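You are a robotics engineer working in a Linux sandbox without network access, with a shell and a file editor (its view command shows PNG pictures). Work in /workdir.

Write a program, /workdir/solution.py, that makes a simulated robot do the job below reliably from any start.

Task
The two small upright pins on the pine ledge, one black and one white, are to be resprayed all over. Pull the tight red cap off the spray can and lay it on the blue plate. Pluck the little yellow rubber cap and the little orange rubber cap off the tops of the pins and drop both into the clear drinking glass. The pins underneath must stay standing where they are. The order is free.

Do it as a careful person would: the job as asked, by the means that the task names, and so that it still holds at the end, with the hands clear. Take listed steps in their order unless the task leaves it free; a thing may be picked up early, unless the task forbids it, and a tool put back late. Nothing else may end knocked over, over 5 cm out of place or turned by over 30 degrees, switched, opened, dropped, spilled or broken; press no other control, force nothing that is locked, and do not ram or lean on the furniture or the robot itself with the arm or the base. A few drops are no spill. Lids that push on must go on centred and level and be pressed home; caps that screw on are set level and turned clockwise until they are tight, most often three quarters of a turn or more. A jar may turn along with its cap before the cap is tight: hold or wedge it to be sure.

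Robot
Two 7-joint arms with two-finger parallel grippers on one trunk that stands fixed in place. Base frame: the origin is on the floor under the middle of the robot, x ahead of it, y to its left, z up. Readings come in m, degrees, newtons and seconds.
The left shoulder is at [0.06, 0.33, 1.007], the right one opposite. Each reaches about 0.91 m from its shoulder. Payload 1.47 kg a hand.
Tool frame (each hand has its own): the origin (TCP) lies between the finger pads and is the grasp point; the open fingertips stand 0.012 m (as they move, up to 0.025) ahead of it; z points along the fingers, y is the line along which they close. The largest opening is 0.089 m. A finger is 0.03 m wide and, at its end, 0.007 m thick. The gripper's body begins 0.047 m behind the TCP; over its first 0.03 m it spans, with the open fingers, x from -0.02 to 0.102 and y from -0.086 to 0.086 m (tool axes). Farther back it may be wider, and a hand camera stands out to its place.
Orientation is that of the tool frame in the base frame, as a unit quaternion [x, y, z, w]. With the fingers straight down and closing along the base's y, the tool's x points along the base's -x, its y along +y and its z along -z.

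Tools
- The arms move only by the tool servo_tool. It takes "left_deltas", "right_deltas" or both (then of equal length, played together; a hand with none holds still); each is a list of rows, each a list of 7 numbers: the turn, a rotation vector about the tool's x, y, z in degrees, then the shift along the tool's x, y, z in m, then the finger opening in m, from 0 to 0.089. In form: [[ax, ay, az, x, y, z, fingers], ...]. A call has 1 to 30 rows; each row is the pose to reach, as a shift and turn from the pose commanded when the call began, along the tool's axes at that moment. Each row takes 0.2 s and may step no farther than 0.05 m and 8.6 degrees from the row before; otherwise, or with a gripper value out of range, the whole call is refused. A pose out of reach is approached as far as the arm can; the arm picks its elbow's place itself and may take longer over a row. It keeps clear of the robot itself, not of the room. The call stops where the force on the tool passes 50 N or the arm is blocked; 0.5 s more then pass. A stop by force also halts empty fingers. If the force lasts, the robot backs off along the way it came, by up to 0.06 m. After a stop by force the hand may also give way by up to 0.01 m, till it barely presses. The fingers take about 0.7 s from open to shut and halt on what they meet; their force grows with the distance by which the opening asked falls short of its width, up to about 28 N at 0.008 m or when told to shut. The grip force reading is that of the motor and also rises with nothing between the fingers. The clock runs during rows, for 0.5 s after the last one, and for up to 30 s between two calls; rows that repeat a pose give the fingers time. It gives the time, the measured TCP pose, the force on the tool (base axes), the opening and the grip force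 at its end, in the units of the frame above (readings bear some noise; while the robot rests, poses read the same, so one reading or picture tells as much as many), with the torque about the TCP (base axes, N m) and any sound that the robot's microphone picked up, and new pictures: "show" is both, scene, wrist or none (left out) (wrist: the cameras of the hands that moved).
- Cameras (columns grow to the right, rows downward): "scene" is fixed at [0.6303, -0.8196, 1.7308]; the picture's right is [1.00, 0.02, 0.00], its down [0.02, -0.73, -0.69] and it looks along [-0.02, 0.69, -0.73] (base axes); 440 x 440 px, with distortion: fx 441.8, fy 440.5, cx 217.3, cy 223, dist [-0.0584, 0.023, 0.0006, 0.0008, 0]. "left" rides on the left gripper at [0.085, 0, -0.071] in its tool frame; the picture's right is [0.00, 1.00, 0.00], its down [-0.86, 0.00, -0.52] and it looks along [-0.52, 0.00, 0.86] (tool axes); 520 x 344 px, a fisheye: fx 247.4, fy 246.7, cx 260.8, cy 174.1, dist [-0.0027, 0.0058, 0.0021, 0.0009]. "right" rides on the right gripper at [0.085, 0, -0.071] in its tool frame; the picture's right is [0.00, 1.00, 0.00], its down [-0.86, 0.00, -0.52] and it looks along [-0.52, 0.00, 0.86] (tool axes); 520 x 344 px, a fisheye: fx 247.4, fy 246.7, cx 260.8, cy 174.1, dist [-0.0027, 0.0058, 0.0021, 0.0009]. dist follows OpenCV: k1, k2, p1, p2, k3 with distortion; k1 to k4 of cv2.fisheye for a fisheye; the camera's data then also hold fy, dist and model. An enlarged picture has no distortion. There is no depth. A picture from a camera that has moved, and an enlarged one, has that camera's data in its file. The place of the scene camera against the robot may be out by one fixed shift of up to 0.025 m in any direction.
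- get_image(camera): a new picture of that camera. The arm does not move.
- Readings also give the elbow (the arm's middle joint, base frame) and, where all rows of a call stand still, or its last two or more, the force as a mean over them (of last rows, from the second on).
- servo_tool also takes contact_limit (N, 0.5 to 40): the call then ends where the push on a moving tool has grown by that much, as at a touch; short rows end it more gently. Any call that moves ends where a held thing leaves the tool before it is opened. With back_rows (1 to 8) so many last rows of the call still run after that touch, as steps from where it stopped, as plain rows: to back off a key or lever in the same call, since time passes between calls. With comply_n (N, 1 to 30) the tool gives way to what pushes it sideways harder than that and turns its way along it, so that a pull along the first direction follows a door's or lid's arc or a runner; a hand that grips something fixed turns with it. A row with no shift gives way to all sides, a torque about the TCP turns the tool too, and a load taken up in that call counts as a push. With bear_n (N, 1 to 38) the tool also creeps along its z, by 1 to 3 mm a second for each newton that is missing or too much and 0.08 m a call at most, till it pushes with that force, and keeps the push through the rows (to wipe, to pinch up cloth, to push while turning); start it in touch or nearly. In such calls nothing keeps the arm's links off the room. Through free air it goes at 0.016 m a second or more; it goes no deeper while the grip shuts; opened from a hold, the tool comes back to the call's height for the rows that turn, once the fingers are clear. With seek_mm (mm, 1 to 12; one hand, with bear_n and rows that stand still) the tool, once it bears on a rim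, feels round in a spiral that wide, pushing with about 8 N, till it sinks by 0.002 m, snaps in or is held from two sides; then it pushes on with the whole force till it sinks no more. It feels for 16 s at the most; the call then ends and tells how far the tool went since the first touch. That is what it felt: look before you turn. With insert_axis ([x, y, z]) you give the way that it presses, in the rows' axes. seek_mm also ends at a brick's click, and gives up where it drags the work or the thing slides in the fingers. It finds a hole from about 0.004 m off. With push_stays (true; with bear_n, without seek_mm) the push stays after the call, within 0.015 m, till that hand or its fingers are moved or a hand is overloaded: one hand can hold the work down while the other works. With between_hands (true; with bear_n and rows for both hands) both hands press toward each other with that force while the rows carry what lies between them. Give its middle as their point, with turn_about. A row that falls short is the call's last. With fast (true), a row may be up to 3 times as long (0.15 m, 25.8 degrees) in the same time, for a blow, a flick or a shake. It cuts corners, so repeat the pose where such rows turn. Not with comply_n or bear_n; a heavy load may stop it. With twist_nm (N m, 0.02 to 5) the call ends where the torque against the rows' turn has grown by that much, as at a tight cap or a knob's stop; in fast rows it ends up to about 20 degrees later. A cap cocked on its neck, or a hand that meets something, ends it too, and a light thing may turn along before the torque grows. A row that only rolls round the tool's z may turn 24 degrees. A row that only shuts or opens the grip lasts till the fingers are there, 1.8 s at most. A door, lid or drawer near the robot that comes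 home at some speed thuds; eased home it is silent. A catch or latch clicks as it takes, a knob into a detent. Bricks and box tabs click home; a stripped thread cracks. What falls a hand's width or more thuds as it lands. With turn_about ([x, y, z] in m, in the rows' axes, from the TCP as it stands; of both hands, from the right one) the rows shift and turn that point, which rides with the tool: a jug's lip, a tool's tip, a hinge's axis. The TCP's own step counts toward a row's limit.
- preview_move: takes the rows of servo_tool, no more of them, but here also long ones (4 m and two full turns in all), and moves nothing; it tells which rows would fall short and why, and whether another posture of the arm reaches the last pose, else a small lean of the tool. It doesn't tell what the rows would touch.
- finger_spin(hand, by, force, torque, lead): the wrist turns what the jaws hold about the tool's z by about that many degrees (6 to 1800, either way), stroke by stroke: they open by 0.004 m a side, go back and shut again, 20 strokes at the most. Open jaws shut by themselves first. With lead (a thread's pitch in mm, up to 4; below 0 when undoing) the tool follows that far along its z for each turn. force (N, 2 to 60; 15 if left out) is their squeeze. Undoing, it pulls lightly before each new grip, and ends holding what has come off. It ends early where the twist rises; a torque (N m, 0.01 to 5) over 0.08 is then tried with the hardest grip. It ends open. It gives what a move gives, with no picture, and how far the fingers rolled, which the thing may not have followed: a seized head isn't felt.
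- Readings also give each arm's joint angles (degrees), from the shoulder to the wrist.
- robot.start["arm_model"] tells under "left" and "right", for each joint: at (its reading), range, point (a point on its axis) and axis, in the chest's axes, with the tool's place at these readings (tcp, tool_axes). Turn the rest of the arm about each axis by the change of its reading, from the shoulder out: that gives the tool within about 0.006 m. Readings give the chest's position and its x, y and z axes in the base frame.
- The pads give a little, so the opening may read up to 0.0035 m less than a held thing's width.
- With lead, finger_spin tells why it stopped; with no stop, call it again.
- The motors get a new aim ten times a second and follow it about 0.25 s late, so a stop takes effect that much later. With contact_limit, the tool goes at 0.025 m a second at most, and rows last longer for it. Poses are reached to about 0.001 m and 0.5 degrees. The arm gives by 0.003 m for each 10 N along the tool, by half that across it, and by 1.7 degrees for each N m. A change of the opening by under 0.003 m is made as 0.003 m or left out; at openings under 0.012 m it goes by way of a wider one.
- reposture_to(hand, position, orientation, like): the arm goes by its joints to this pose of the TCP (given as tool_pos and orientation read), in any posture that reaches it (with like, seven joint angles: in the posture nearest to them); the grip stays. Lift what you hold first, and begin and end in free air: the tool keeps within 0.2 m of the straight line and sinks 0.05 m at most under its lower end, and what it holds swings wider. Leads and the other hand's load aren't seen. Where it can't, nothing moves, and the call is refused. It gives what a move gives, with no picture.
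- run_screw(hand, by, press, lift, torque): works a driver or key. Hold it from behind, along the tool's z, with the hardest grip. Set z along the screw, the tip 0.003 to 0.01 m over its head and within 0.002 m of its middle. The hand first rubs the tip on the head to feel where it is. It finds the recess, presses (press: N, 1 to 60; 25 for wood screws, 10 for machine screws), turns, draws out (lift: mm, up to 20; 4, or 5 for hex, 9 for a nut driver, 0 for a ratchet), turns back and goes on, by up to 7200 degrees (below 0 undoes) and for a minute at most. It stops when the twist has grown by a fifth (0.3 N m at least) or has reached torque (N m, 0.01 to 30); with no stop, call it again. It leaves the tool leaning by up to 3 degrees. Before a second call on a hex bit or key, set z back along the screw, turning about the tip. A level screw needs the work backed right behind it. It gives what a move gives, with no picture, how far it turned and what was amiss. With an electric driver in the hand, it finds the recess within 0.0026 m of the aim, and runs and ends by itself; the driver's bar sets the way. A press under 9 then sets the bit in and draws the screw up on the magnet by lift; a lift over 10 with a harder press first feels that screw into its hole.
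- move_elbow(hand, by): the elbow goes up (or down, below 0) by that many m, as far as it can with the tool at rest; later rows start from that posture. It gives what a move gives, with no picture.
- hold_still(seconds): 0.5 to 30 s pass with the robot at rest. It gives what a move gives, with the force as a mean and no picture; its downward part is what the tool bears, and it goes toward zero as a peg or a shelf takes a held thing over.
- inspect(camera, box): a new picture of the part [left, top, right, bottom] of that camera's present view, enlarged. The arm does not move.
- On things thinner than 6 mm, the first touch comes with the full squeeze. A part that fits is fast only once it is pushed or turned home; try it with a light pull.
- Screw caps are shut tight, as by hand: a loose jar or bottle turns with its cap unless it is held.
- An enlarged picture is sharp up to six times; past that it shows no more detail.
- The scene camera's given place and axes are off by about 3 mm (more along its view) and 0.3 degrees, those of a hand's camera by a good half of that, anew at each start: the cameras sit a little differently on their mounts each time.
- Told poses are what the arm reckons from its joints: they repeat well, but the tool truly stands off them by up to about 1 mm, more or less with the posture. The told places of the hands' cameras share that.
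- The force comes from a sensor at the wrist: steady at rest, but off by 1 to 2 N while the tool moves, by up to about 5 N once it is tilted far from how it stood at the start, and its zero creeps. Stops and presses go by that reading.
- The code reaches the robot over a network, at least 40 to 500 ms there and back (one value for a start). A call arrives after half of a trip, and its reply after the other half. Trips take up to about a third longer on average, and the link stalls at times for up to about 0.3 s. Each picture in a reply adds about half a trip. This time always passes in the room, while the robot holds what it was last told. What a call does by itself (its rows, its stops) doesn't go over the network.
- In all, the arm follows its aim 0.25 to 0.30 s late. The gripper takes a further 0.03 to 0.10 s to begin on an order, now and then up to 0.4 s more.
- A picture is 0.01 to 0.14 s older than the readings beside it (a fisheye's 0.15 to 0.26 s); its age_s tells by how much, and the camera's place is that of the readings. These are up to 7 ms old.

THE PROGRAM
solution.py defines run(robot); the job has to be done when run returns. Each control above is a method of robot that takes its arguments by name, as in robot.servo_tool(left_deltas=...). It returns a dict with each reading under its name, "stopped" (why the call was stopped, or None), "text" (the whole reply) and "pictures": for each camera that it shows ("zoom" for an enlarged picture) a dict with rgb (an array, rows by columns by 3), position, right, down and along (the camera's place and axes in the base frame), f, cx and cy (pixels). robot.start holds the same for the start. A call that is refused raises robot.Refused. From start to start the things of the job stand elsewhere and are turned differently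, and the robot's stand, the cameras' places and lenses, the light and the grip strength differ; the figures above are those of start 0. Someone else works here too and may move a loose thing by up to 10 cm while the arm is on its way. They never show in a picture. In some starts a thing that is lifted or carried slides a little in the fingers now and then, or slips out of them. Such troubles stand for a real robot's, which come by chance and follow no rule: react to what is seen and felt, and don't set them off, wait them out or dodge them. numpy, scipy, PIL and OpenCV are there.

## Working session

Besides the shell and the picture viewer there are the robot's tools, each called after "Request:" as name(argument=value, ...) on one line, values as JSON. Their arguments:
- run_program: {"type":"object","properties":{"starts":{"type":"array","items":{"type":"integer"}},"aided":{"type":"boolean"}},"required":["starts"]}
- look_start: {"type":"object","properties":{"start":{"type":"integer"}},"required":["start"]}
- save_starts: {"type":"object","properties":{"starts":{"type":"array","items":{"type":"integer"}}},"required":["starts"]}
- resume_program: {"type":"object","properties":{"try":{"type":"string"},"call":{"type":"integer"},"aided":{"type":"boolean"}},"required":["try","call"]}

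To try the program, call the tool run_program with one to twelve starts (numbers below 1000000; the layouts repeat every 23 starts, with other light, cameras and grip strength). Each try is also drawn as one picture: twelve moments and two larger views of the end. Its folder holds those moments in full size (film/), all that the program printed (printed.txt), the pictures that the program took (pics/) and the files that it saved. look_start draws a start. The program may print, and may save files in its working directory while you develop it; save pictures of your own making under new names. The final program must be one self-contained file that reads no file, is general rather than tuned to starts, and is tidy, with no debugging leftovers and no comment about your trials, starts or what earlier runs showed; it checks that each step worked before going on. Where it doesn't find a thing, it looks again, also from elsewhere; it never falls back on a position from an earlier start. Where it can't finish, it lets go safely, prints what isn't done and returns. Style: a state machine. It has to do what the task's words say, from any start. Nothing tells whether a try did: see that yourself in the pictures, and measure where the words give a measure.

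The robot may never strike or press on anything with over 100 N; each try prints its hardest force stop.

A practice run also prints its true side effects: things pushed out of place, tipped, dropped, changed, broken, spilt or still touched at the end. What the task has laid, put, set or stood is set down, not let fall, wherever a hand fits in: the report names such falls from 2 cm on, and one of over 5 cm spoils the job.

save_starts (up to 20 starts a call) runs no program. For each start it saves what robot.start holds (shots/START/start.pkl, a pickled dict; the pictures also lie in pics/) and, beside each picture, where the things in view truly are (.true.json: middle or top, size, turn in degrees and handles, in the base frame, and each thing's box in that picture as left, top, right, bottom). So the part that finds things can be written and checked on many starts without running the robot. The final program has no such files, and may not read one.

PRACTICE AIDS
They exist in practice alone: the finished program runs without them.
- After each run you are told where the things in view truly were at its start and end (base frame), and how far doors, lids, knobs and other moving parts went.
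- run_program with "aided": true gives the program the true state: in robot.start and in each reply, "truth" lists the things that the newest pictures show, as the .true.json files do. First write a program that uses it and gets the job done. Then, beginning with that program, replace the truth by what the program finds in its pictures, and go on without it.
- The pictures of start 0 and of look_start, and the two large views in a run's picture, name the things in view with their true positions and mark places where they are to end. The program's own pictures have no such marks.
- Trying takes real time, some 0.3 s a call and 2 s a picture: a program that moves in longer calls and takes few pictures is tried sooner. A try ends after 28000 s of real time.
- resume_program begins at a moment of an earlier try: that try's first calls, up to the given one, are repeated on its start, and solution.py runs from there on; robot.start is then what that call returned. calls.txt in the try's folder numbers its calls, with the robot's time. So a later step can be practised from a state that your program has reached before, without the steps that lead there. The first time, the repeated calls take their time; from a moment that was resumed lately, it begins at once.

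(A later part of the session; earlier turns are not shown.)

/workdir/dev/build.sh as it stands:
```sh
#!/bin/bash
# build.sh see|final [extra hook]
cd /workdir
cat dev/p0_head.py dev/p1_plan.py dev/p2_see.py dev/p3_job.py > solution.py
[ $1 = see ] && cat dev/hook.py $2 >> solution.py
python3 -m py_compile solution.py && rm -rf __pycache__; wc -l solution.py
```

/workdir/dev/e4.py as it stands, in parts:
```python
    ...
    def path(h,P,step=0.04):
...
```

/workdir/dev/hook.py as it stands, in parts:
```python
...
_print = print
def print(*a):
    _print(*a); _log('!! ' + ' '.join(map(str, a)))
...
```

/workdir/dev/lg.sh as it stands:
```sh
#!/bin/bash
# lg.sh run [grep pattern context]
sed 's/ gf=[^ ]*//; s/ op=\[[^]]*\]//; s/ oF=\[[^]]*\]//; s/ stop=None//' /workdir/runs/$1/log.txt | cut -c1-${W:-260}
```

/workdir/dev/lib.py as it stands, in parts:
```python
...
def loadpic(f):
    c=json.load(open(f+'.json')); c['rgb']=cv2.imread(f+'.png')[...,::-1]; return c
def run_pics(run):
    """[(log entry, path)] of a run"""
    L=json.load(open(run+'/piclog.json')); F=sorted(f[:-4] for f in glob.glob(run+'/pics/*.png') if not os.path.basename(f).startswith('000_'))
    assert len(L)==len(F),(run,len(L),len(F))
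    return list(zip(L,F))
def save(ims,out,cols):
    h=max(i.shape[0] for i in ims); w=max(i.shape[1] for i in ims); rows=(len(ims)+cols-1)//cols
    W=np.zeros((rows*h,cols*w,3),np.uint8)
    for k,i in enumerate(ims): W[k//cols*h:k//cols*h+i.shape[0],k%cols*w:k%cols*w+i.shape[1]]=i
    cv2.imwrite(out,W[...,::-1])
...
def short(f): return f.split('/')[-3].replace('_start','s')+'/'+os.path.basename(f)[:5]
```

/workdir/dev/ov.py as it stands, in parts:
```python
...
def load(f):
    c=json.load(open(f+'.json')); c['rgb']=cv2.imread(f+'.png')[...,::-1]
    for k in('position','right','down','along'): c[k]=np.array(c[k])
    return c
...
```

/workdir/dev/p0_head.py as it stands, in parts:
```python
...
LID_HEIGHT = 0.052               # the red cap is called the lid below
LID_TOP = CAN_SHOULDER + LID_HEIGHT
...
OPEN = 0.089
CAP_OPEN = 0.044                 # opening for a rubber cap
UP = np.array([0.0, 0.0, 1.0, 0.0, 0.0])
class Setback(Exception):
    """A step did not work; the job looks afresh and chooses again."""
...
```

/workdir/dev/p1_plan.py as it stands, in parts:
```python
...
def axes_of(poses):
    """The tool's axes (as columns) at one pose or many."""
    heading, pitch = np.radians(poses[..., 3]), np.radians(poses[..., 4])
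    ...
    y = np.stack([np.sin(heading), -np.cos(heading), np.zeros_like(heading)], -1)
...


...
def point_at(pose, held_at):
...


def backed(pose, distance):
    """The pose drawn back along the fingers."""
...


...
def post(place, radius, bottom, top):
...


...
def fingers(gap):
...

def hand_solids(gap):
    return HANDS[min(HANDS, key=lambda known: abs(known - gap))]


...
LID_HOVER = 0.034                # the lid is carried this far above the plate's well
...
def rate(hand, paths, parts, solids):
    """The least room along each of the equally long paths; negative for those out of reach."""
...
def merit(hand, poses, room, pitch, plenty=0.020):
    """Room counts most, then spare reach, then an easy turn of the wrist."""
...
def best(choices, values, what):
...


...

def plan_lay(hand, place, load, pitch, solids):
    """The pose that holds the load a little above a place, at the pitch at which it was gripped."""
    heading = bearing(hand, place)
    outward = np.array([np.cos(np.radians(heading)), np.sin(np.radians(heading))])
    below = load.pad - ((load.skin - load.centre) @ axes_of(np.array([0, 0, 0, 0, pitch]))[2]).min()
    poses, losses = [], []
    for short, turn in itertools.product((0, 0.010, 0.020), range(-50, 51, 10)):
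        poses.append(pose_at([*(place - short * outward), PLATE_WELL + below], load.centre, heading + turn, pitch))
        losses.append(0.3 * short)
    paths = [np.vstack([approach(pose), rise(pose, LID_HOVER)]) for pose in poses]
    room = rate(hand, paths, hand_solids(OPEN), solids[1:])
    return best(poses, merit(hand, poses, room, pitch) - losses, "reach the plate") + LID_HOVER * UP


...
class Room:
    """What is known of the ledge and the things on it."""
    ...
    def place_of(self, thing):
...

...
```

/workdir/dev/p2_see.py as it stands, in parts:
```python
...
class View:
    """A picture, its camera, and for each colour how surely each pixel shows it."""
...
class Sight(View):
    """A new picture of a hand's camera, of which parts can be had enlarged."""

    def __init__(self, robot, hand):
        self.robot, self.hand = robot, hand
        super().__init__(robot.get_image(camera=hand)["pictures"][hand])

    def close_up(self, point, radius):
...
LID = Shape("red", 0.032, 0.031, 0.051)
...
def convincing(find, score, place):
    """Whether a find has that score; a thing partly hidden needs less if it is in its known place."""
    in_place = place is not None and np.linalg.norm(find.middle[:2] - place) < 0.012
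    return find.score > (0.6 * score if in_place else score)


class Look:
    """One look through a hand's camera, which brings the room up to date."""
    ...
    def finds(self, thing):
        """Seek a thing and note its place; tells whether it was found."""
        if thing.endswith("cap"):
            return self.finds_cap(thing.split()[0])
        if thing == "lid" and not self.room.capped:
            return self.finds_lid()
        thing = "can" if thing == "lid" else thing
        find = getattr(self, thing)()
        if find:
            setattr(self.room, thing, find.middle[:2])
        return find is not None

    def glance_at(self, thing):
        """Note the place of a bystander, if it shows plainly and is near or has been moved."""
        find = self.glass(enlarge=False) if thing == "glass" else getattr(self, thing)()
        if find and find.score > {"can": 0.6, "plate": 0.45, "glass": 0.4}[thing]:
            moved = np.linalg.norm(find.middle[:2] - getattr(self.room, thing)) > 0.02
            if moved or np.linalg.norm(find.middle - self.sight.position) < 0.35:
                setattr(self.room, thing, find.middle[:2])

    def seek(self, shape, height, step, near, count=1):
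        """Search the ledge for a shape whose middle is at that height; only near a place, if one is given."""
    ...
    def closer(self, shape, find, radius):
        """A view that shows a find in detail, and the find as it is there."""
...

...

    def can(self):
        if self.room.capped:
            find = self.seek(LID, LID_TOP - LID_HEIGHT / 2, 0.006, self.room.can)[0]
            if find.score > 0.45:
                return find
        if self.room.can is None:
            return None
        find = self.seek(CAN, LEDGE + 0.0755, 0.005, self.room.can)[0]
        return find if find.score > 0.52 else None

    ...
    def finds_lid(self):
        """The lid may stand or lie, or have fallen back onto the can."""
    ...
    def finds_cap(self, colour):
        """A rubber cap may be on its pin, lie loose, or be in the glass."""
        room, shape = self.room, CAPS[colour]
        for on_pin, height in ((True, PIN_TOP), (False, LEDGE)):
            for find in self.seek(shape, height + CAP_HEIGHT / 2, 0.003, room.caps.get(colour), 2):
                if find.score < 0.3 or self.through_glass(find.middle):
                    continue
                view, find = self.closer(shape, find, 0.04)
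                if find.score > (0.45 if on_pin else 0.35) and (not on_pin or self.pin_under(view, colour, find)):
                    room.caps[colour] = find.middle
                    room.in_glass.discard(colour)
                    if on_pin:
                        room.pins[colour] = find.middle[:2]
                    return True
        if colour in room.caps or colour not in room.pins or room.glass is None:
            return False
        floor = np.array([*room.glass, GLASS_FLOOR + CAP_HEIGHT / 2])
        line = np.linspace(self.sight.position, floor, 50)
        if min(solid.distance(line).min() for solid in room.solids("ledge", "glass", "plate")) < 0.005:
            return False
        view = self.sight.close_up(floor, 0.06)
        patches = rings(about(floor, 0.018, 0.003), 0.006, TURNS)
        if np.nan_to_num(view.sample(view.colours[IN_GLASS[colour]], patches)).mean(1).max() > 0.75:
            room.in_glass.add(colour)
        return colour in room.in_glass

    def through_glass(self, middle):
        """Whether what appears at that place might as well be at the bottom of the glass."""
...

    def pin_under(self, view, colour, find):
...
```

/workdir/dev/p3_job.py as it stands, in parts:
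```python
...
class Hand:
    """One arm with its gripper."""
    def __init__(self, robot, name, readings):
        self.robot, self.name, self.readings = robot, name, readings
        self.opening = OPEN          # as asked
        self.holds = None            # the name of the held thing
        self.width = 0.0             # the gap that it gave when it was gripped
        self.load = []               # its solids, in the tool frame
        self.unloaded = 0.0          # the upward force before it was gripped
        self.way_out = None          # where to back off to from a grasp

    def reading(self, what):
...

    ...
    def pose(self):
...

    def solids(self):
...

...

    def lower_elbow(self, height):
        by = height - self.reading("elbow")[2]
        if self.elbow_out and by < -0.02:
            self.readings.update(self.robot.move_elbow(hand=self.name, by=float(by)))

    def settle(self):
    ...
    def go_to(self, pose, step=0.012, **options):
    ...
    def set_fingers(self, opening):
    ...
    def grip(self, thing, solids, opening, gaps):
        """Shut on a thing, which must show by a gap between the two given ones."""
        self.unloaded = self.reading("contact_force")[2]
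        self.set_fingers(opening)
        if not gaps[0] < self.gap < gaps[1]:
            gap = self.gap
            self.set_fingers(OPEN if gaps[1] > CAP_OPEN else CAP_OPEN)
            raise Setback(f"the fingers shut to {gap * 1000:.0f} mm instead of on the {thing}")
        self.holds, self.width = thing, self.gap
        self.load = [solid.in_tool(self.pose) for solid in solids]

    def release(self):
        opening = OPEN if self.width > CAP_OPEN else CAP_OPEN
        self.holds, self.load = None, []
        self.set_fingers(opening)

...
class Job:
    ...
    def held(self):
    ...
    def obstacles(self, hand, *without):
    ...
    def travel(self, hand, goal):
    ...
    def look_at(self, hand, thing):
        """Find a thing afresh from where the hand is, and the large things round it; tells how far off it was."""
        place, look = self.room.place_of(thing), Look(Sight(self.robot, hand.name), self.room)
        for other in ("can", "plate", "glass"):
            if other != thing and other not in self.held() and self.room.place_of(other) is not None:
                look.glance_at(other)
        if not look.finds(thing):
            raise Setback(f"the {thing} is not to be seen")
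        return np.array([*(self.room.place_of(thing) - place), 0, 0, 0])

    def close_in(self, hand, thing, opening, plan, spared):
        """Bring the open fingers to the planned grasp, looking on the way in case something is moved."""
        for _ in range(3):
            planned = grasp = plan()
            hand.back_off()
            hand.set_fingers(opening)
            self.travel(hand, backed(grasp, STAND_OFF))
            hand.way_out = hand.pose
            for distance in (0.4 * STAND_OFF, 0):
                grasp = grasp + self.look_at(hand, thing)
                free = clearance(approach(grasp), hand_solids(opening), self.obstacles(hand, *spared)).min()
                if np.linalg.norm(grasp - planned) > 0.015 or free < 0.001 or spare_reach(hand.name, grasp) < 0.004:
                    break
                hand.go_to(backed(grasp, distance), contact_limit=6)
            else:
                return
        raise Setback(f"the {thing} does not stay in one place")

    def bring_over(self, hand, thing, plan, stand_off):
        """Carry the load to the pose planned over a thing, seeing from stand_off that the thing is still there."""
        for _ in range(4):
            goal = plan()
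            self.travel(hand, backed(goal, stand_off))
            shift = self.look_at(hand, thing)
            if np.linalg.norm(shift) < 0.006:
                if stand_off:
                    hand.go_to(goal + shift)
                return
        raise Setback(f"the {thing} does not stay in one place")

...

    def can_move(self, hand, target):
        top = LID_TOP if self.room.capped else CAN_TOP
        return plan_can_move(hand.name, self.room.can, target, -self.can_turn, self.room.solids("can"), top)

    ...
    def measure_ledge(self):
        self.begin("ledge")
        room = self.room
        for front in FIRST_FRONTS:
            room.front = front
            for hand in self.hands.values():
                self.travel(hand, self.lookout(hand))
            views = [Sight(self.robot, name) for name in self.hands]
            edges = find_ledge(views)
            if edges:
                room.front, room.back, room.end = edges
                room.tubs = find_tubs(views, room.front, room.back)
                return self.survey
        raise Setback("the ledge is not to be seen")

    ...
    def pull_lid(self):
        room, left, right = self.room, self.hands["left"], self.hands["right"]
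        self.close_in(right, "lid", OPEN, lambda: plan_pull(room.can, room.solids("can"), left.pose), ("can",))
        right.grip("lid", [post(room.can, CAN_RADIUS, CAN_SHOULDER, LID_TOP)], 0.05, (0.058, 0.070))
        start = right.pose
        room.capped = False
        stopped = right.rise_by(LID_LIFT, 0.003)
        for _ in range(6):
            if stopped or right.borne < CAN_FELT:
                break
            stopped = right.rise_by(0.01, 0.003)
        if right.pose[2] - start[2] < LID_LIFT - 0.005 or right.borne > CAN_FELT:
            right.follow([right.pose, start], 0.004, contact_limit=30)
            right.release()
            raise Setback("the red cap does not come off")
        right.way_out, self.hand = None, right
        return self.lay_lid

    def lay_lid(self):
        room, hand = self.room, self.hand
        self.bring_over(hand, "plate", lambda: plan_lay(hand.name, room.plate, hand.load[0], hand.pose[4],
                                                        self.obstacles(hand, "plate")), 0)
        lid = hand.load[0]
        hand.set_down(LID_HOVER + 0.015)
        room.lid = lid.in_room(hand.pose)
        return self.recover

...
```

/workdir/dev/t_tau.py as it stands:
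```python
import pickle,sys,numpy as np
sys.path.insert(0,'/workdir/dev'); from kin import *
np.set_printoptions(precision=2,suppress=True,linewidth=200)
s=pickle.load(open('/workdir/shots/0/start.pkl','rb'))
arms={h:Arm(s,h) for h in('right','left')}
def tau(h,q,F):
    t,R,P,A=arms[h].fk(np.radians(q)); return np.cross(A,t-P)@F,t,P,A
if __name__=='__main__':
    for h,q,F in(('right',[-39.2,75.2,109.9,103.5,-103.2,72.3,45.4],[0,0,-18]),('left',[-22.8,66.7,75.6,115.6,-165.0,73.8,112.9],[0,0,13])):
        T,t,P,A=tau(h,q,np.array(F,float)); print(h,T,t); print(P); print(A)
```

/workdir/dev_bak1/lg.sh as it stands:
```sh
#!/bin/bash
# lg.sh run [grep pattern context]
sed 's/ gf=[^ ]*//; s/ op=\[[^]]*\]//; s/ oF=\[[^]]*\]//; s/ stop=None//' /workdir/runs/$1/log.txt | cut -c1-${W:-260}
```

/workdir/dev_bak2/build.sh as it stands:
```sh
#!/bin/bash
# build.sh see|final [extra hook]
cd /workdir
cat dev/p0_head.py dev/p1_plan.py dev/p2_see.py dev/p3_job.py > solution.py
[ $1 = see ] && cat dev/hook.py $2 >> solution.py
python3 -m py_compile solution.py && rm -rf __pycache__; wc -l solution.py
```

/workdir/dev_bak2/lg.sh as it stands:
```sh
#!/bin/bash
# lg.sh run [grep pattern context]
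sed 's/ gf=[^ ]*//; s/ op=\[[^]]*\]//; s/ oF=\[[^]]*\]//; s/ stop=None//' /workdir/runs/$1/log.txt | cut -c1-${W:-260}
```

```bash
cd /workdir; sed -i '1s/.*/exec(open("\/workdir\/dev\/t_cap.py").read().split("\\nif __name__")[0])/' dev/t_cap2.py; python3 dev/t_cap2.py
```

```text
011_start101  [ 0.6268  0.1017  1.0667 37.4693 41.5197] z0 1.133 peak 39 z 1.211 range 1.194..1.237 top 1.268 share 0.58 (0.50..0.71) dist 0.573 [-85. -43. 104.  95.  76.  36. -45.]
011_start103  [ 0.7086  0.0298  1.0668 29.1448 41.9683] z0 1.208 peak 37 z 1.208 range 1.208..1.222 top 1.254 share 0.63 (0.63..0.71) dist 0.602 [-102.  -43.  113.   87.   69.   34.  -40.]Traceback (most recent call last):
  File "/workdir/dev/t_cap2.py", line 11, in <module>
    print(f.split('/')[-2],l[16:],f'z0 {Z[0]:.3f} peak {C[k]:.0f} z {Z[k]:.3f} range {Z[ok[0]]:.3f}..{Z[ok[-1]]:.3f} top {Z.max():.3f} share {(Z[k]-c[2])/r:.2f} ({(Z[ok[0]]-c[2])/r:.2f}..{(Z[ok[-1]]-c[2])/r:.2f}) dist {np.linalg.norm(w-S):.3f}',np.degrees(Q[k]).round(0))
                                                                                        ~~^^^
IndexError: index 0 is out of bounds for axis 0 with size 0
```

```bash
cd /workdir; sed -i 's/C>=31/C>=min(31,C.max())/; s/01\[123\]/01[23]/' dev/t_cap2.py; python3 dev/t_cap2.py
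```

```text
012_start108  [ 0.7052 -0.0139  1.0662 26.0638 42.4157] z0 1.099 peak 40 z 1.210 range 1.189..1.232 top 1.262 share 0.58 (0.48..0.69) dist 0.582 [-29.  43.  74.  92. -73.  36.  42.]
012_start109  [  0.582    0.1794   1.0661 104.689   34.028 ] z0 1.032 peak 38 z 1.155 range 1.137..1.181 top 1.186 share 0.61 (0.45..0.83) dist 0.682 [ -2.  55.  64.  65.   4.  57. -70.]
013_start107  [ 0.6563 -0.0516  1.0659 24.9712 41.6887] z0 1.085 peak 40 z 1.227 range 1.206..1.254 top 1.285 share 0.61 (0.52..0.72) dist 0.522 [-47.  41.  87. 108. -79.  35.  50.]
013_start111  [ 0.7665 -0.0069  1.0662 24.4924 41.9663] z0 1.118 peak 39 z 1.175 range 1.157..1.203 top 1.231 share 0.49 (0.38..0.66) dist 0.634 [-18.  51.  69.  75. -73.  40.  35.]
013_start112  [ 0.7026 -0.0681  1.0666 22.044  41.5537] z0 1.179 peak 40 z 1.219 range 1.200..1.243 top 1.278 share 0.60 (0.51..0.71) dist 0.554 [-41.  42.  80.  99. -77.  36.  46.]
013_start113  [ 0.7093 -0.0509  1.066  23.1626 42.1131] z0 1.092 peak 39 z 1.215 range 1.198..1.239 top 1.269 share 0.58 (0.50..0.69) dist 0.568 [-36.  42.  78.  96. -75.  36.  44.]
013_start114  [ 0.6861 -0.0089  1.0656 26.8216 41.5936] z0 1.079 peak 39 z 1.217 range 1.199..1.240 top 1.268 share 0.59 (0.51..0.70) dist 0.565 [-33.  42.  77.  97. -75.  36.  45.]
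013_start115  [ 0.7076 -0.0282  1.0655 25.0597 41.9803] z0 1.091 peak 40 z 1.212 range 1.195..1.234 top 1.264 share 0.58 (0.50..0.69) dist 0.575 [-32.  43.  75.  94. -75.  36.  44.]
013_start116  [ 0.6972 -0.0376  1.0657 24.2891 41.8979] z0 1.109 peak 39 z 1.215 range 1.197..1.239 top 1.272 share 0.58 (0.50..0.70) dist 0.564 [-37.  43.  79.  97. -76.  37.  46.]
013_start117  [ 0.7105  0.0095  1.0662 27.5534 42.1649] z0 1.090 peak 40 z 1.204 range 1.188..1.228 top 1.255 share 0.57 (0.49..0.69) dist 0.593 [-25.  45.  73.  89. -73.  37.  41.]
013_start118  [ 0.7069  0.0864  1.0662 32.6588 41.5678] z0 1.104 peak 41 z 1.186 range 1.165..1.208 top 1.237 share 0.53 (0.40..0.66) dist 0.626 [-11.  48.  68.  78. -72.  38.  37.]
013_start119  [ 0.7036  0.0496  1.0667 30.3743 41.6262] z0 1.097 peak 40 z 1.198 range 1.179..1.219 top 1.248 share 0.57 (0.46..0.68) dist 0.605 [-18.  46.  69.  85. -73.  37.  41.]
013_start120  [ 0.7125 -0.0835  1.0661 20.6803 41.7754] z0 1.088 peak 39 z 1.216 range 1.198..1.240 top 1.271 share 0.58 (0.50..0.69) dist 0.561 [-41.  43.  79.  98. -77.  36.  47.]
013_start121  [ 0.7098 -0.0686  1.0665 21.5066 42.0581] z0 1.070 peak 39 z 1.217 range 1.199..1.241 top 1.269 share 0.59 (0.51..0.70) dist 0.562 [-39.  42.  79.  97. -76.  36.  46.]
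```

```bash
cd /workdir; python3 - <<'E'
def sub(f,a,b):
    s=open(f).read(); assert s.count(a)==1,(f,a,s.count(a)); open(f,'w').write(s.replace(a,b))
J='dev/p3_job.py'; S='dev/p2_see.py'
sub(S,'''    def __init__(self, robot, hand):
        self.robot, self.hand = robot, hand
        super().__init__(robot.get_image(camera=hand)["pictures"][hand])
''','''    def __init__(self, hand):
        self.robot, self.hand = hand.robot, hand.name
        super().__init__(self.robot.get_image(camera=self.hand)["pictures"][self.hand])
        self.leave_out_fingers(hand.pose, hand.gap)

    def leave_out_fingers(self, pose, gap):
        """The black fingers must not be taken for the can's bands or the glass's rim."""
        mask = np.zeros(self.light.shape, np.uint8)
        for pad, back, link in np.reshape(fingers(gap), (2, 3)):
            root = [0, 0.010 * np.sign(pad.centre[1]), -0.050]
            links = np.vstack([link.skin, root])[:, None] + link.pad * np.vstack([np.eye(3), -np.eye(3)])
            for points in (np.vstack([pad.skin, back.skin]), links.reshape(-1, 3)):
                pixels = self.pixels(pose[:3] + points @ axes_of(pose).T)
                cv2.fillConvexPoly(mask, cv2.convexHull(pixels.astype(np.int32)), 1)
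        hidden = ndimage.binary_dilation(mask, iterations=3)
        self.tones[hidden] = self.light[hidden] = np.nan
''')
sub(S,'''        return find if find.score > 0.52 else None''','''        return find if convincing(find, 0.52, self.room.can) else None''')
sub(S,'''                if find.score < 0.3 or self.through_glass(find.middle):
                    continue
                view, find = self.closer(shape, find, 0.04)
                if find.score > (0.45 if on_pin else 0.35) and (not on_pin or self.pin_under(view, colour, find)):
''','''                if find.score < 0.2 or self.through_glass(find.middle):
                    continue
                view, find = self.closer(shape, find, 0.04)
                if (convincing(find, 0.45 if on_pin else 0.35, room.caps.get(colour))
                        and (not on_pin or self.pin_under(view, colour, find))):
''')
sub(S,'''    in_place = place is not None and np.linalg.norm(find.middle[:2] - place) < 0.012''','''    in_place = place is not None and np.linalg.norm(find.middle[:len(place)] - place) < 0.012''')
s=open(J).read()
s=s.replace('Sight(self.robot, hand.name)','Sight(hand)').replace('views = [Sight(self.robot, name) for name in self.hands]','views = [Sight(hand) for hand in self.hands.values()]')
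open(J,'w').write(s)
sub(J,'''        """Find a thing afresh from where the hand is, and the large things round it; tells how far off it was."""
        place, look = self.room.place_of(thing), Look(Sight(hand), self.room)
        for other in ("can", "plate", "glass"):
            if other != thing and other not in self.held() and self.room.place_of(other) is not None:
                look.glance_at(other)
        if not look.finds(thing):
            raise Setback(f"the {thing} is not to be seen")
        return np.array([*(self.room.place_of(thing) - place), 0, 0, 0])
''','''        """Find a thing afresh, from farther back if need be, and the large things round it; tells its shift."""
        place, start = self.room.place_of(thing), hand.pose
        for distance in (0, 0.06, 0.12):
            if distance:
                self.travel(hand, backed(start, distance))
            look = Look(Sight(hand), self.room)
            for other in ("can", "plate", "glass"):
                if other != thing and other not in self.held() and self.room.place_of(other) is not None:
                    look.glance_at(other)
            if look.finds(thing):
                return np.array([*(self.room.place_of(thing) - place), 0, 0, 0])
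        raise Setback(f"the {thing} is not to be seen")
''')
sub(J,'''            hand.way_out = hand.pose
            for distance''','''            for distance''')
sub(J,'''                    break
                hand.go_to(backed(grasp, distance), contact_limit=6)
''','''                    break
                if hand.way_out is None:
                    self.travel(hand, backed(grasp, STAND_OFF))
                hand.way_out = backed(grasp, STAND_OFF)
                hand.go_to(backed(grasp, distance), contact_limit=6)
''')
sub(J,'''                if stand_off:
                    hand.go_to(goal + shift)
                return
''','''                self.travel(hand, goal + shift)
                return
''')
sub(J,'''    def lower_elbow(self, height):
        by = height - self.reading("elbow")[2]
        if self.elbow_out and by < -0.02:
            self.readings.update(self.robot.move_elbow(hand=self.name, by=float(by)))
''','''    def move_elbow(self, height):
        by = height - self.reading("elbow")[2]
        if abs(by) > 0.01:
            self.readings.update(self.robot.move_elbow(hand=self.name, by=float(by)))

    def lower_elbow(self, height):
        if self.elbow_out and self.reading("elbow")[2] > height + 0.02:
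            self.move_elbow(height)

    def brace_elbow(self):
        """Raise the elbow halfway round, where its joints share the load and the arm lifts twice as much."""
        shoulder, elbow = SHOULDER[self.name], self.reading("elbow")
        arm = point_at(self.pose, WRISTS[0] * [0, 0, 1]) - shoulder
        hub = shoulder + arm * ((elbow - shoulder) @ arm) / (arm @ arm)
        self.move_elbow(hub[2] + 0.58 * np.linalg.norm(elbow - hub))
''')
sub(J,'''        right.grip("lid", [post(''','''        right.brace_elbow()
        right.grip("lid", [post(''')
sub(J,'''        for _ in range(6):
            if stopped or right.borne''','''        for _ in range(4):
            if stopped or right.borne''')
E
cat > dev/offl.py <<'E'
exec(open('/workdir/dev/lib.py').read())
CAM=np.array([[0,1,0],[-0.856,0,-0.517],[-0.517,0,0.856]])
def tool_pose(pic):
    A=np.array([pic['right'],pic['down'],pic['along']]).T@CAM
    p=np.array(pic['position'])-A@[0.085,0,-0.071]; _,y,z=A.T
    h=np.arctan2(y[0],-y[1]); return np.array([*p,np.degrees(h),np.degrees(np.arctan2(-z[2],z[0]*np.cos(h)+z[1]*np.sin(h)))])
class Off(Sight):
    def __init__(s,e,f,mask=True):
        pic=loadpic(f); View.__init__(s,pic); s.rgb=pic['rgb']; s.pose=tool_pose(pic); s.hand=e['kind']
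        if mask: s.leave_out_fingers(s.pose,e['gap'][e['kind']])
    def close_up(s,p,r): return s
E
python3 - <<'E'
exec(open('/workdir/dev/offl.py').read())
ims=[]
for run,n in(('013_start112',52),('013_start118',26),('013_start114',122),('013_start116',32)):
    e,f=[(e,f) for e,f in run_pics('/workdir/runs/'+run) if e['n']==n][0]
    v=Off(e,f); im=v.rgb.copy(); m=np.isnan(v.light); im[m]=im[m]*0.6+[100,0,100]; ims.append(im)
save(ims,'/tmp/a.png',2)
E
```

```text
(no output)
```

View /tmp/a.png

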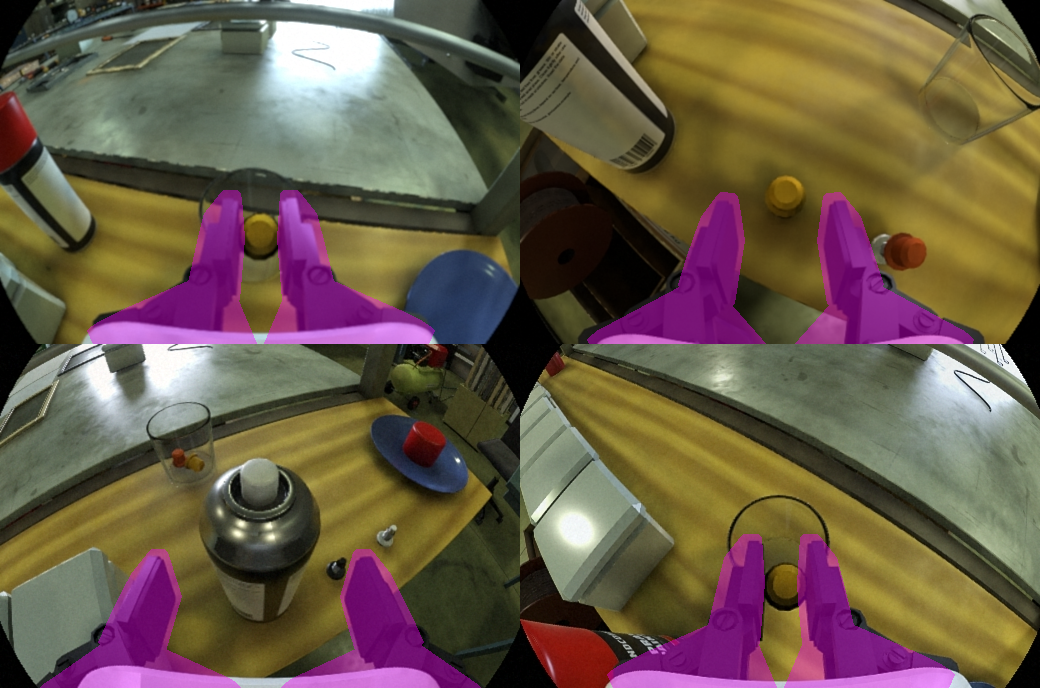

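```bash
cd /workdir; cat > dev/t_fp.py <<'E'
exec(open('/workdir/dev/offl.py').read())
rng=np.random.default_rng(0); out=collections.defaultdict(list)
for run in sorted(sum([glob.glob(f'/workdir/runs/{p}') for p in sys.argv[1:]],[])):
    if not os.path.exists(run+'/piclog.json') or '012_start107' in run: continue
    last=open(run+'/log.txt').read().strip().split('\n')[-1].split(); by={}; seen=set()
    for e,f in run_pics(run):
        for t in e['truth'] or []: by[t['name']]=np.array(t['centre'])
        if e['kind']=='zoom' or len({'spray can','side plate','tumbler'}&set(by))<3: continue
        key=(e['state'],tuple(np.round(e['position'],2)))
        if key in seen: continue
        seen.add(key)
        v=Off(e,f); r=Room(); r.front,r.back,r.end=map(float,last[1:4]); L=Look(v,r)
        for name,tn,shape,h,step in(('can','spray can',CAN,LEDGE+0.0755,0.005),('plate','side plate',PLATE,PLATE_TOP-0.001,0.012),('glass','tumbler',RIM,GLASS_TOP-0.001,0.003)):
            c=by[tn][:2]; F=L.seek(shape,h,step,c,3)
            err=[np.linalg.norm(x.middle[:2]-c) for x in F]
            tp=max([x.score for x,d in zip(F,err) if d<0.015],default=0); fp=[(x.score,d) for x,d in zip(F,err) if d>=0.03]
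            fp=max(fp,default=(0,0)); out[name].append((float(fp[0]),float(tp),round(fp[1],3),e['state'],short(f),e['n']))
for name,L in out.items():
    print(name,len(L))
    for x in sorted([x for x in L if x[0]>x[1]],reverse=True)[:10]: print('   fp %.2f tp %.2f'%x[:2],*x[2:])
import pickle; pickle.dump(dict(out),open('/tmp/fp.pkl','wb'))
E
time python3 dev/t_fp.py '012*' '013*'
```

```text
can 270
   fp 0.57 tp 0.44 0.034 measure_ledge 013s112/016_l 12
   fp 0.57 tp 0.00 0.055 pull_lid 013s116/091_r 73
   fp 0.51 tp 0.00 0.068 pull_lid 012s108/134_r 110
   fp 0.49 tp 0.00 0.08 pull_lid 012s108/132_r 108
   fp 0.49 tp 0.00 0.052 pull_lid 013s113/122_r 99
   fp 0.48 tp 0.00 0.056 pull_lid 013s111/091_r 74
   fp 0.48 tp 0.00 0.051 pull_lid 013s117/114_r 92
   fp 0.48 tp 0.00 0.047 pull_lid 013s119/128_r 104
   fp 0.48 tp 0.37 0.069 pull_lid 012s108/139_r 114
   fp 0.48 tp 0.00 0.085 pull_lid 013s112/325_r 291
plate 270
   fp 0.00 tp 0.00 0.119 drop_cap 013s114/036_r 28
glass 270
   fp 0.20 tp 0.00 0.033 hold_can 013s111/115_l 94
   fp 0.18 tp 0.00 0.06 hold_can 013s111/083_l 68
   fp 0.17 tp 0.00 0.099 hold_can 013s116/083_l 67
   fp 0.16 tp 0.00 0.125 carry_can 013s121/083_l 68
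   fp 0.16 tp 0.00 0.101 hold_can 013s111/113_l 92
   fp 0.15 tp 0.00 0.108 hold_can 013s111/081_l 66
   fp 0.14 tp 0.00 0.103 hold_can 013s121/105_l 86
   fp 0.13 tp 0.00 0.074 hold_can 013s121/103_l 84
   fp 0.13 tp 0.00 0.11 carry_can 013s121/081_l 66
   fp 0.12 tp 0.00 0.125 pluck_cap 013s114/028_r 22
real	0m38.223s
user	0m37.064s
sys	0m0.981s
```

```bash
cd /workdir; python3 - <<'E'
exec(open('/workdir/dev/lib.py').read())
prev=None
for e,f in run_pics('runs/013_start112'):
    P=sorted([tuple(t['centre']) for t in e['truth'] or [] if t['name']=='plunger pin' and t['centre'][1]<-0.21])
    if P and P!=prev: print(e['n'],e['state'],P); prev=P
E
W=170 dev/lg.sh 013_start112 | grep -n -A14 "at orange cap" | cut -c1-170;  W=170 dev/lg.sh 013_start112 | grep -B12 -A4 "as much as" | grep -v "see#" | head -60
```

```text
11 measure_ledge [(0.72, -0.248, 0.9)]
236 survey [(0.712, -0.252, 0.9)]
156:   at orange cap: right [ 0.7104 -0.2469  0.9281  7.0383 40.1268]
157-  #140 t=151.3 right n=2 p=[ 0.7104 -0.2469  0.9282] F=[0.0, 0.3, -0.2] gap=0.022 q=[-62, 94, 99, 117, -128, 66, 53]
158-  #141 t=153.7 right n=8 p=[ 0.7108 -0.2475  0.9582] F=[0.1, 0.0, -0.4] gap=0.022 q=[-61, 92, 102, 116, -124, 68, 51]
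159-== drop_cap task=orange cap t=154 #141
160-  #143 t=158.3 right n=16 p=[ 0.8637 -0.1732  1.0265] F=[-0.1, -0.1, -0.6] gap=0.022 q=[-35, 96, 103, 79, -149, 41, 52]
161-  #144 t=159.4 right n=2 p=[ 0.8649 -0.174   1.0248] F=[-0.2, 0.0, -0.3] gap=0.022 q=[-34, 97, 104, 79, -150, 41, 52]
162-   glance#145 can: [0.8956 0.0788] err=[-1.4  0.8] s=[0.33, 0.74]
163-   see#145 right glass: NOT FOUND s=[0.17]
164-!! orange cap: the glass is not to be seen
165-== recover task=orange cap t=159 #145
166-== survey task=orange cap t=159 #145
167-   see#146 left can: [0.8933 0.078 ] err=[-3.7  0. ] s=[0.89]
168-   see#146 left plate: NOT FOUND s=[0.14]
169-   see#149 left glass: NOT FOUND s=[0.09, 0.05, -0.02, 0.08]
170-   see#152 left yellow cap: [ 0.84   -0.0917] err=[-3.  -0.7] z=0.895/0.895 s=[0.44, 0.63, 0.01, 0.63, 0.01, 0.51, 0.79]
```

```bash
cd /workdir; W=190 dev/lg.sh 013_start112 | awk '/#22[0-9] |#23[0-6] |^==|^!!/' | tail -32 | head -20; W=190 dev/lg.sh 013_start112 | sed -n '/#225 /,/#236 /p'; sed -n '/def let_go/,/set_down/p' dev/p3_job.py
```

```text
   see#224 left plate: [ 0.8521 -0.4161] err=[ 0.1 -7.1] s=[0.19]
   see#225 left glass: [ 0.93  -0.163] err=[ 0. -6.] s=[0.06, 0.61]
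  #227 t=213.4 left n=8 p=[0.5055 0.2402 1.23  ] F=[-1.2, 1.0, -0.9] gap=0.0889 q=[-71, 85, 144, 127, -87, 86, 39]
== choose task=survey t=213 #227
== drop_cap task=orange cap t=213 #227
   glance#228 can: [0.8958 0.0786] err=[-1.2  0.6] s=[0.33, 0.73]
   see#228 right glass: NOT FOUND s=[0.15]
!! orange cap: the glass is not to be seen
== recover task=orange cap t=213 #228
  #230 t=217.9 right n=12 p=[ 0.7537 -0.2565  0.9401] F=[-0.5, 0.0, 0.2] gap=0.022 q=[-64, 98, 87, 102, -138, 19, 42]
  #231 t=220.3 right n=20 p=[ 0.7533 -0.2564  0.9235] F=[-0.1, 0.2, 0.5] gap=0.022 q=[-64, 100, 87, 102, -140, 18, 42] stop=stopped in row 9 (right hand): the force on the tool changed by as
  #232 t=221.9 right n=2 p=[ 0.7533 -0.2564  0.9235] F=[-0.3, 0.2, 0.0] gap=0.0437 q=[-64, 100, 87, 102, -140, 18, 42]
== survey task=orange cap t=222 #232
  #233 t=224.5 right n=9 p=[ 0.6757 -0.295   0.9476] F=[0.1, 0.2, 0.0] gap=0.0437 q=[-81, 96, 86, 120, -138, 19, 43]
  #235 t=228.5 right n=15 p=[ 0.506  -0.2211  1.2313] F=[0.1, 0.0, 0.1] gap=0.0437 q=[-90, 61, 142, 128, -78, 69, 54]
   see#236 right can: [0.888  0.0753] err=[-9.  -2.7] BIGERR s=[0.86]
   see#236 right plate: [ 0.8491 -0.4046] err=[-2.9  4.4] s=[0.98]
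== choose task=survey t=228 #243
== carry_can task=lid t=228 #243
== survey task=lid t=274 #269
   see#225 left glass: [ 0.93  -0.163] err=[ 0. -6.] s=[0.06, 0.61]
  #227 t=213.4 left n=8 p=[0.5055 0.2402 1.23  ] F=[-1.2, 1.0, -0.9] gap=0.0889 q=[-71, 85, 144, 127, -87, 86, 39]
== choose task=survey t=213 #227
== drop_cap task=orange cap t=213 #227
   glance#228 can: [0.8958 0.0786] err=[-1.2  0.6] s=[0.33, 0.73]
   see#228 right glass: NOT FOUND s=[0.15]
!! orange cap: the glass is not to be seen
== recover task=orange cap t=213 #228
  #230 t=217.9 right n=12 p=[ 0.7537 -0.2565  0.9401] F=[-0.5, 0.0, 0.2] gap=0.022 q=[-64, 98, 87, 102, -138, 19, 42]
  #231 t=220.3 right n=20 p=[ 0.7533 -0.2564  0.9235] F=[-0.1, 0.2, 0.5] gap=0.022 q=[-64, 100, 87, 102, -140, 18, 42] stop=stopped in row 9 (right hand): the force on the tool changed by as
  #232 t=221.9 right n=2 p=[ 0.7533 -0.2564  0.9235] F=[-0.3, 0.2, 0.0] gap=0.0437 q=[-64, 100, 87, 102, -140, 18, 42]
== survey task=orange cap t=222 #232
  #233 t=224.5 right n=9 p=[ 0.6757 -0.295   0.9476] F=[0.1, 0.2, 0.0] gap=0.0437 q=[-81, 96, 86, 120, -138, 19, 43]
  #235 t=228.5 right n=15 p=[ 0.506  -0.2211  1.2313] F=[0.1, 0.0, 0.1] gap=0.0437 q=[-90, 61, 142, 128, -78, 69, 54]
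   see#236 right can: [0.888  0.0753] err=[-9.  -2.7] BIGERR s=[0.86]
    def let_go(self, hand):
        """Set down what the hand holds: the can where it is, anything else at the nearest free place."""
        if hand.holds != "can":
            spots = self.room.work_spots()
            for spot in spots[np.argsort(np.linalg.norm(spots - hand.pose[:2], axis=1))[:60:3]]:
                with contextlib.suppress(Setback):
                    self.travel(hand, plan_lay(hand.name, spot, hand.load[0], hand.pose[4], self.obstacles(hand)))
                    break
        if hand.holds:
            hand.set_down(hand.pose[2] - LEDGE)
```

```bash
cd /workdir; python3 - <<'E'
def sub(f,a,b):
    s=open(f).read(); assert s.count(a)==1,(f,a,s.count(a)); open(f,'w').write(s.replace(a,b))
J='dev/p3_job.py'; S='dev/p2_see.py'; P='dev/p1_plan.py'
sub(S,'''        if thing == "lid" and not self.room.capped:
            return self.finds_lid()
        thing = "can" if thing == "lid" else thing
        find = getattr(self, thing)()
        if find:
            setattr(self.room, thing, find.middle[:2])
        return find is not None
''','''        if thing == "lid" and not self.room.capped:
            return self.finds_lid()
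        find = getattr(self, thing)()
        if find:
            self.note("can" if thing == "lid" else thing, find)
        return find is not None

    def note(self, thing, find):
        """A look from afar is less exact; it changes a known place only if the thing has plainly been moved."""
        place = getattr(self.room, thing)
        if (place is None or np.linalg.norm(find.middle[:2] - place) > 0.02
                or np.linalg.norm(find.middle - self.sight.position) < 0.36):
            setattr(self.room, thing, find.middle[:2])
''')
sub(S,'''        """Note the place of a bystander, if it shows plainly and is near or has been moved."""''','''        """Note the place of a bystander, if it shows plainly."""''')
sub(S,'''            moved = np.linalg.norm(find.middle[:2] - getattr(self.room, thing)) > 0.02
            if moved or np.linalg.norm(find.middle - self.sight.position) < 0.35:
                setattr(self.room, thing, find.middle[:2])
''','''            self.note(thing, find)
''')
sub(S,'''    def can(self):
        if self.room.capped:
            find = self.seek(LID, LID_TOP - LID_HEIGHT / 2, 0.006, self.room.can)[0]
            if find.score > 0.45:
                return find
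        if self.room.can is None:
            return None
''','''    def lid(self):
        """The lid on the can."""
        find = self.seek(LID, LID_TOP - LID_HEIGHT / 2, 0.006, self.room.can)[0]
        return find if find.score > 0.45 else None

    def can(self):
        find = self.lid() if self.room.capped else None
        if find or self.room.can is None:
            return find
''')
sub(P,'''def plan_lay(hand, place, load, pitch, solids):
    """The pose that holds the load a little above a place, at the pitch at which it was gripped."""''','''def plan_lay(hand, place, load, pitch, gap, solids):
    """The pose that holds the load a little above a place, at the pitch and gap with which it was gripped."""''')
sub(P,'''    room = rate(hand, paths, hand_solids(OPEN), solids[1:])
    return best(poses, merit(hand, poses, room, pitch) - losses, "reach the plate") + LID_HOVER * UP''','''    room = rate(hand, paths, hand_solids(gap) + fingers(opening_for(gap)), solids[1:])
    return best(poses, merit(hand, poses, room, pitch) - losses, "lay a cap down") + LID_HOVER * UP''')
sub(P,'''def hand_solids(gap):''','''def opening_for(width):
    return OPEN if width > CAP_OPEN else CAP_OPEN


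def hand_solids(gap):''')
sub(J,'''            self.set_fingers(OPEN if gaps[1] > CAP_OPEN else CAP_OPEN)''','''            self.set_fingers(opening_for(gaps[1]))''')
sub(J,'''        opening = OPEN if self.width > CAP_OPEN else CAP_OPEN
        self.holds, self.load = None, []
        self.set_fingers(opening)''','''        self.holds, self.load = None, []
        self.set_fingers(opening_for(self.width))''')
sub(J,'''        self.holds, self.width = thing, self.gap
''','''        self.holds, self.width, self.pitch = thing, self.gap, self.pose[4]
''')
sub(J,'''        self.width = 0.0             # the gap that it gave when it was gripped
''','''        self.width = 0.0             # the gap that it gave when it was gripped
        self.pitch = 0.0             # the hand's pitch then
''')
sub(J,'''    def can_move(self, hand, target):''','''    def lay_pose(self, hand, place, *without):
        return plan_lay(hand.name, place, hand.load[0], hand.pitch, hand.width, self.obstacles(hand, *without))

    def can_move(self, hand, target):''')
sub(J,'''plan_lay(hand.name, spot, hand.load[0], hand.pose[4], self.obstacles(hand)))''','''self.lay_pose(hand, spot))''')
sub(J,'''        self.bring_over(hand, "plate", lambda: plan_lay(hand.name, room.plate, hand.load[0], hand.pose[4],
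                                                        self.obstacles(hand, "plate")), 0)
''','''        self.bring_over(hand, "plate", lambda: self.lay_pose(hand, room.plate, "plate"), 0)
''')
E
cat >> dev/hook.py <<'E'
_rise = Hand.rise_by
def _stepwise(self, height, step):
    if not (_STATE[0] == 'pull_lid' and _MEASURE): return _rise(self, height, step)
    peak = 0
    for k in range(int(round(height / 0.0046))):
        stopped = _rise(self, 0.0046, step); peak = max(peak, self.borne)
        if stopped: break
    _print(f'PULL peak {peak:.1f}'); return stopped
Hand.rise_by = _stepwise; _MEASURE = False
E
echo "_MEASURE = True" > dev/h_measure.py; dev/build.sh see dev/h_measure.py
```

```text
1634 solution.py
```

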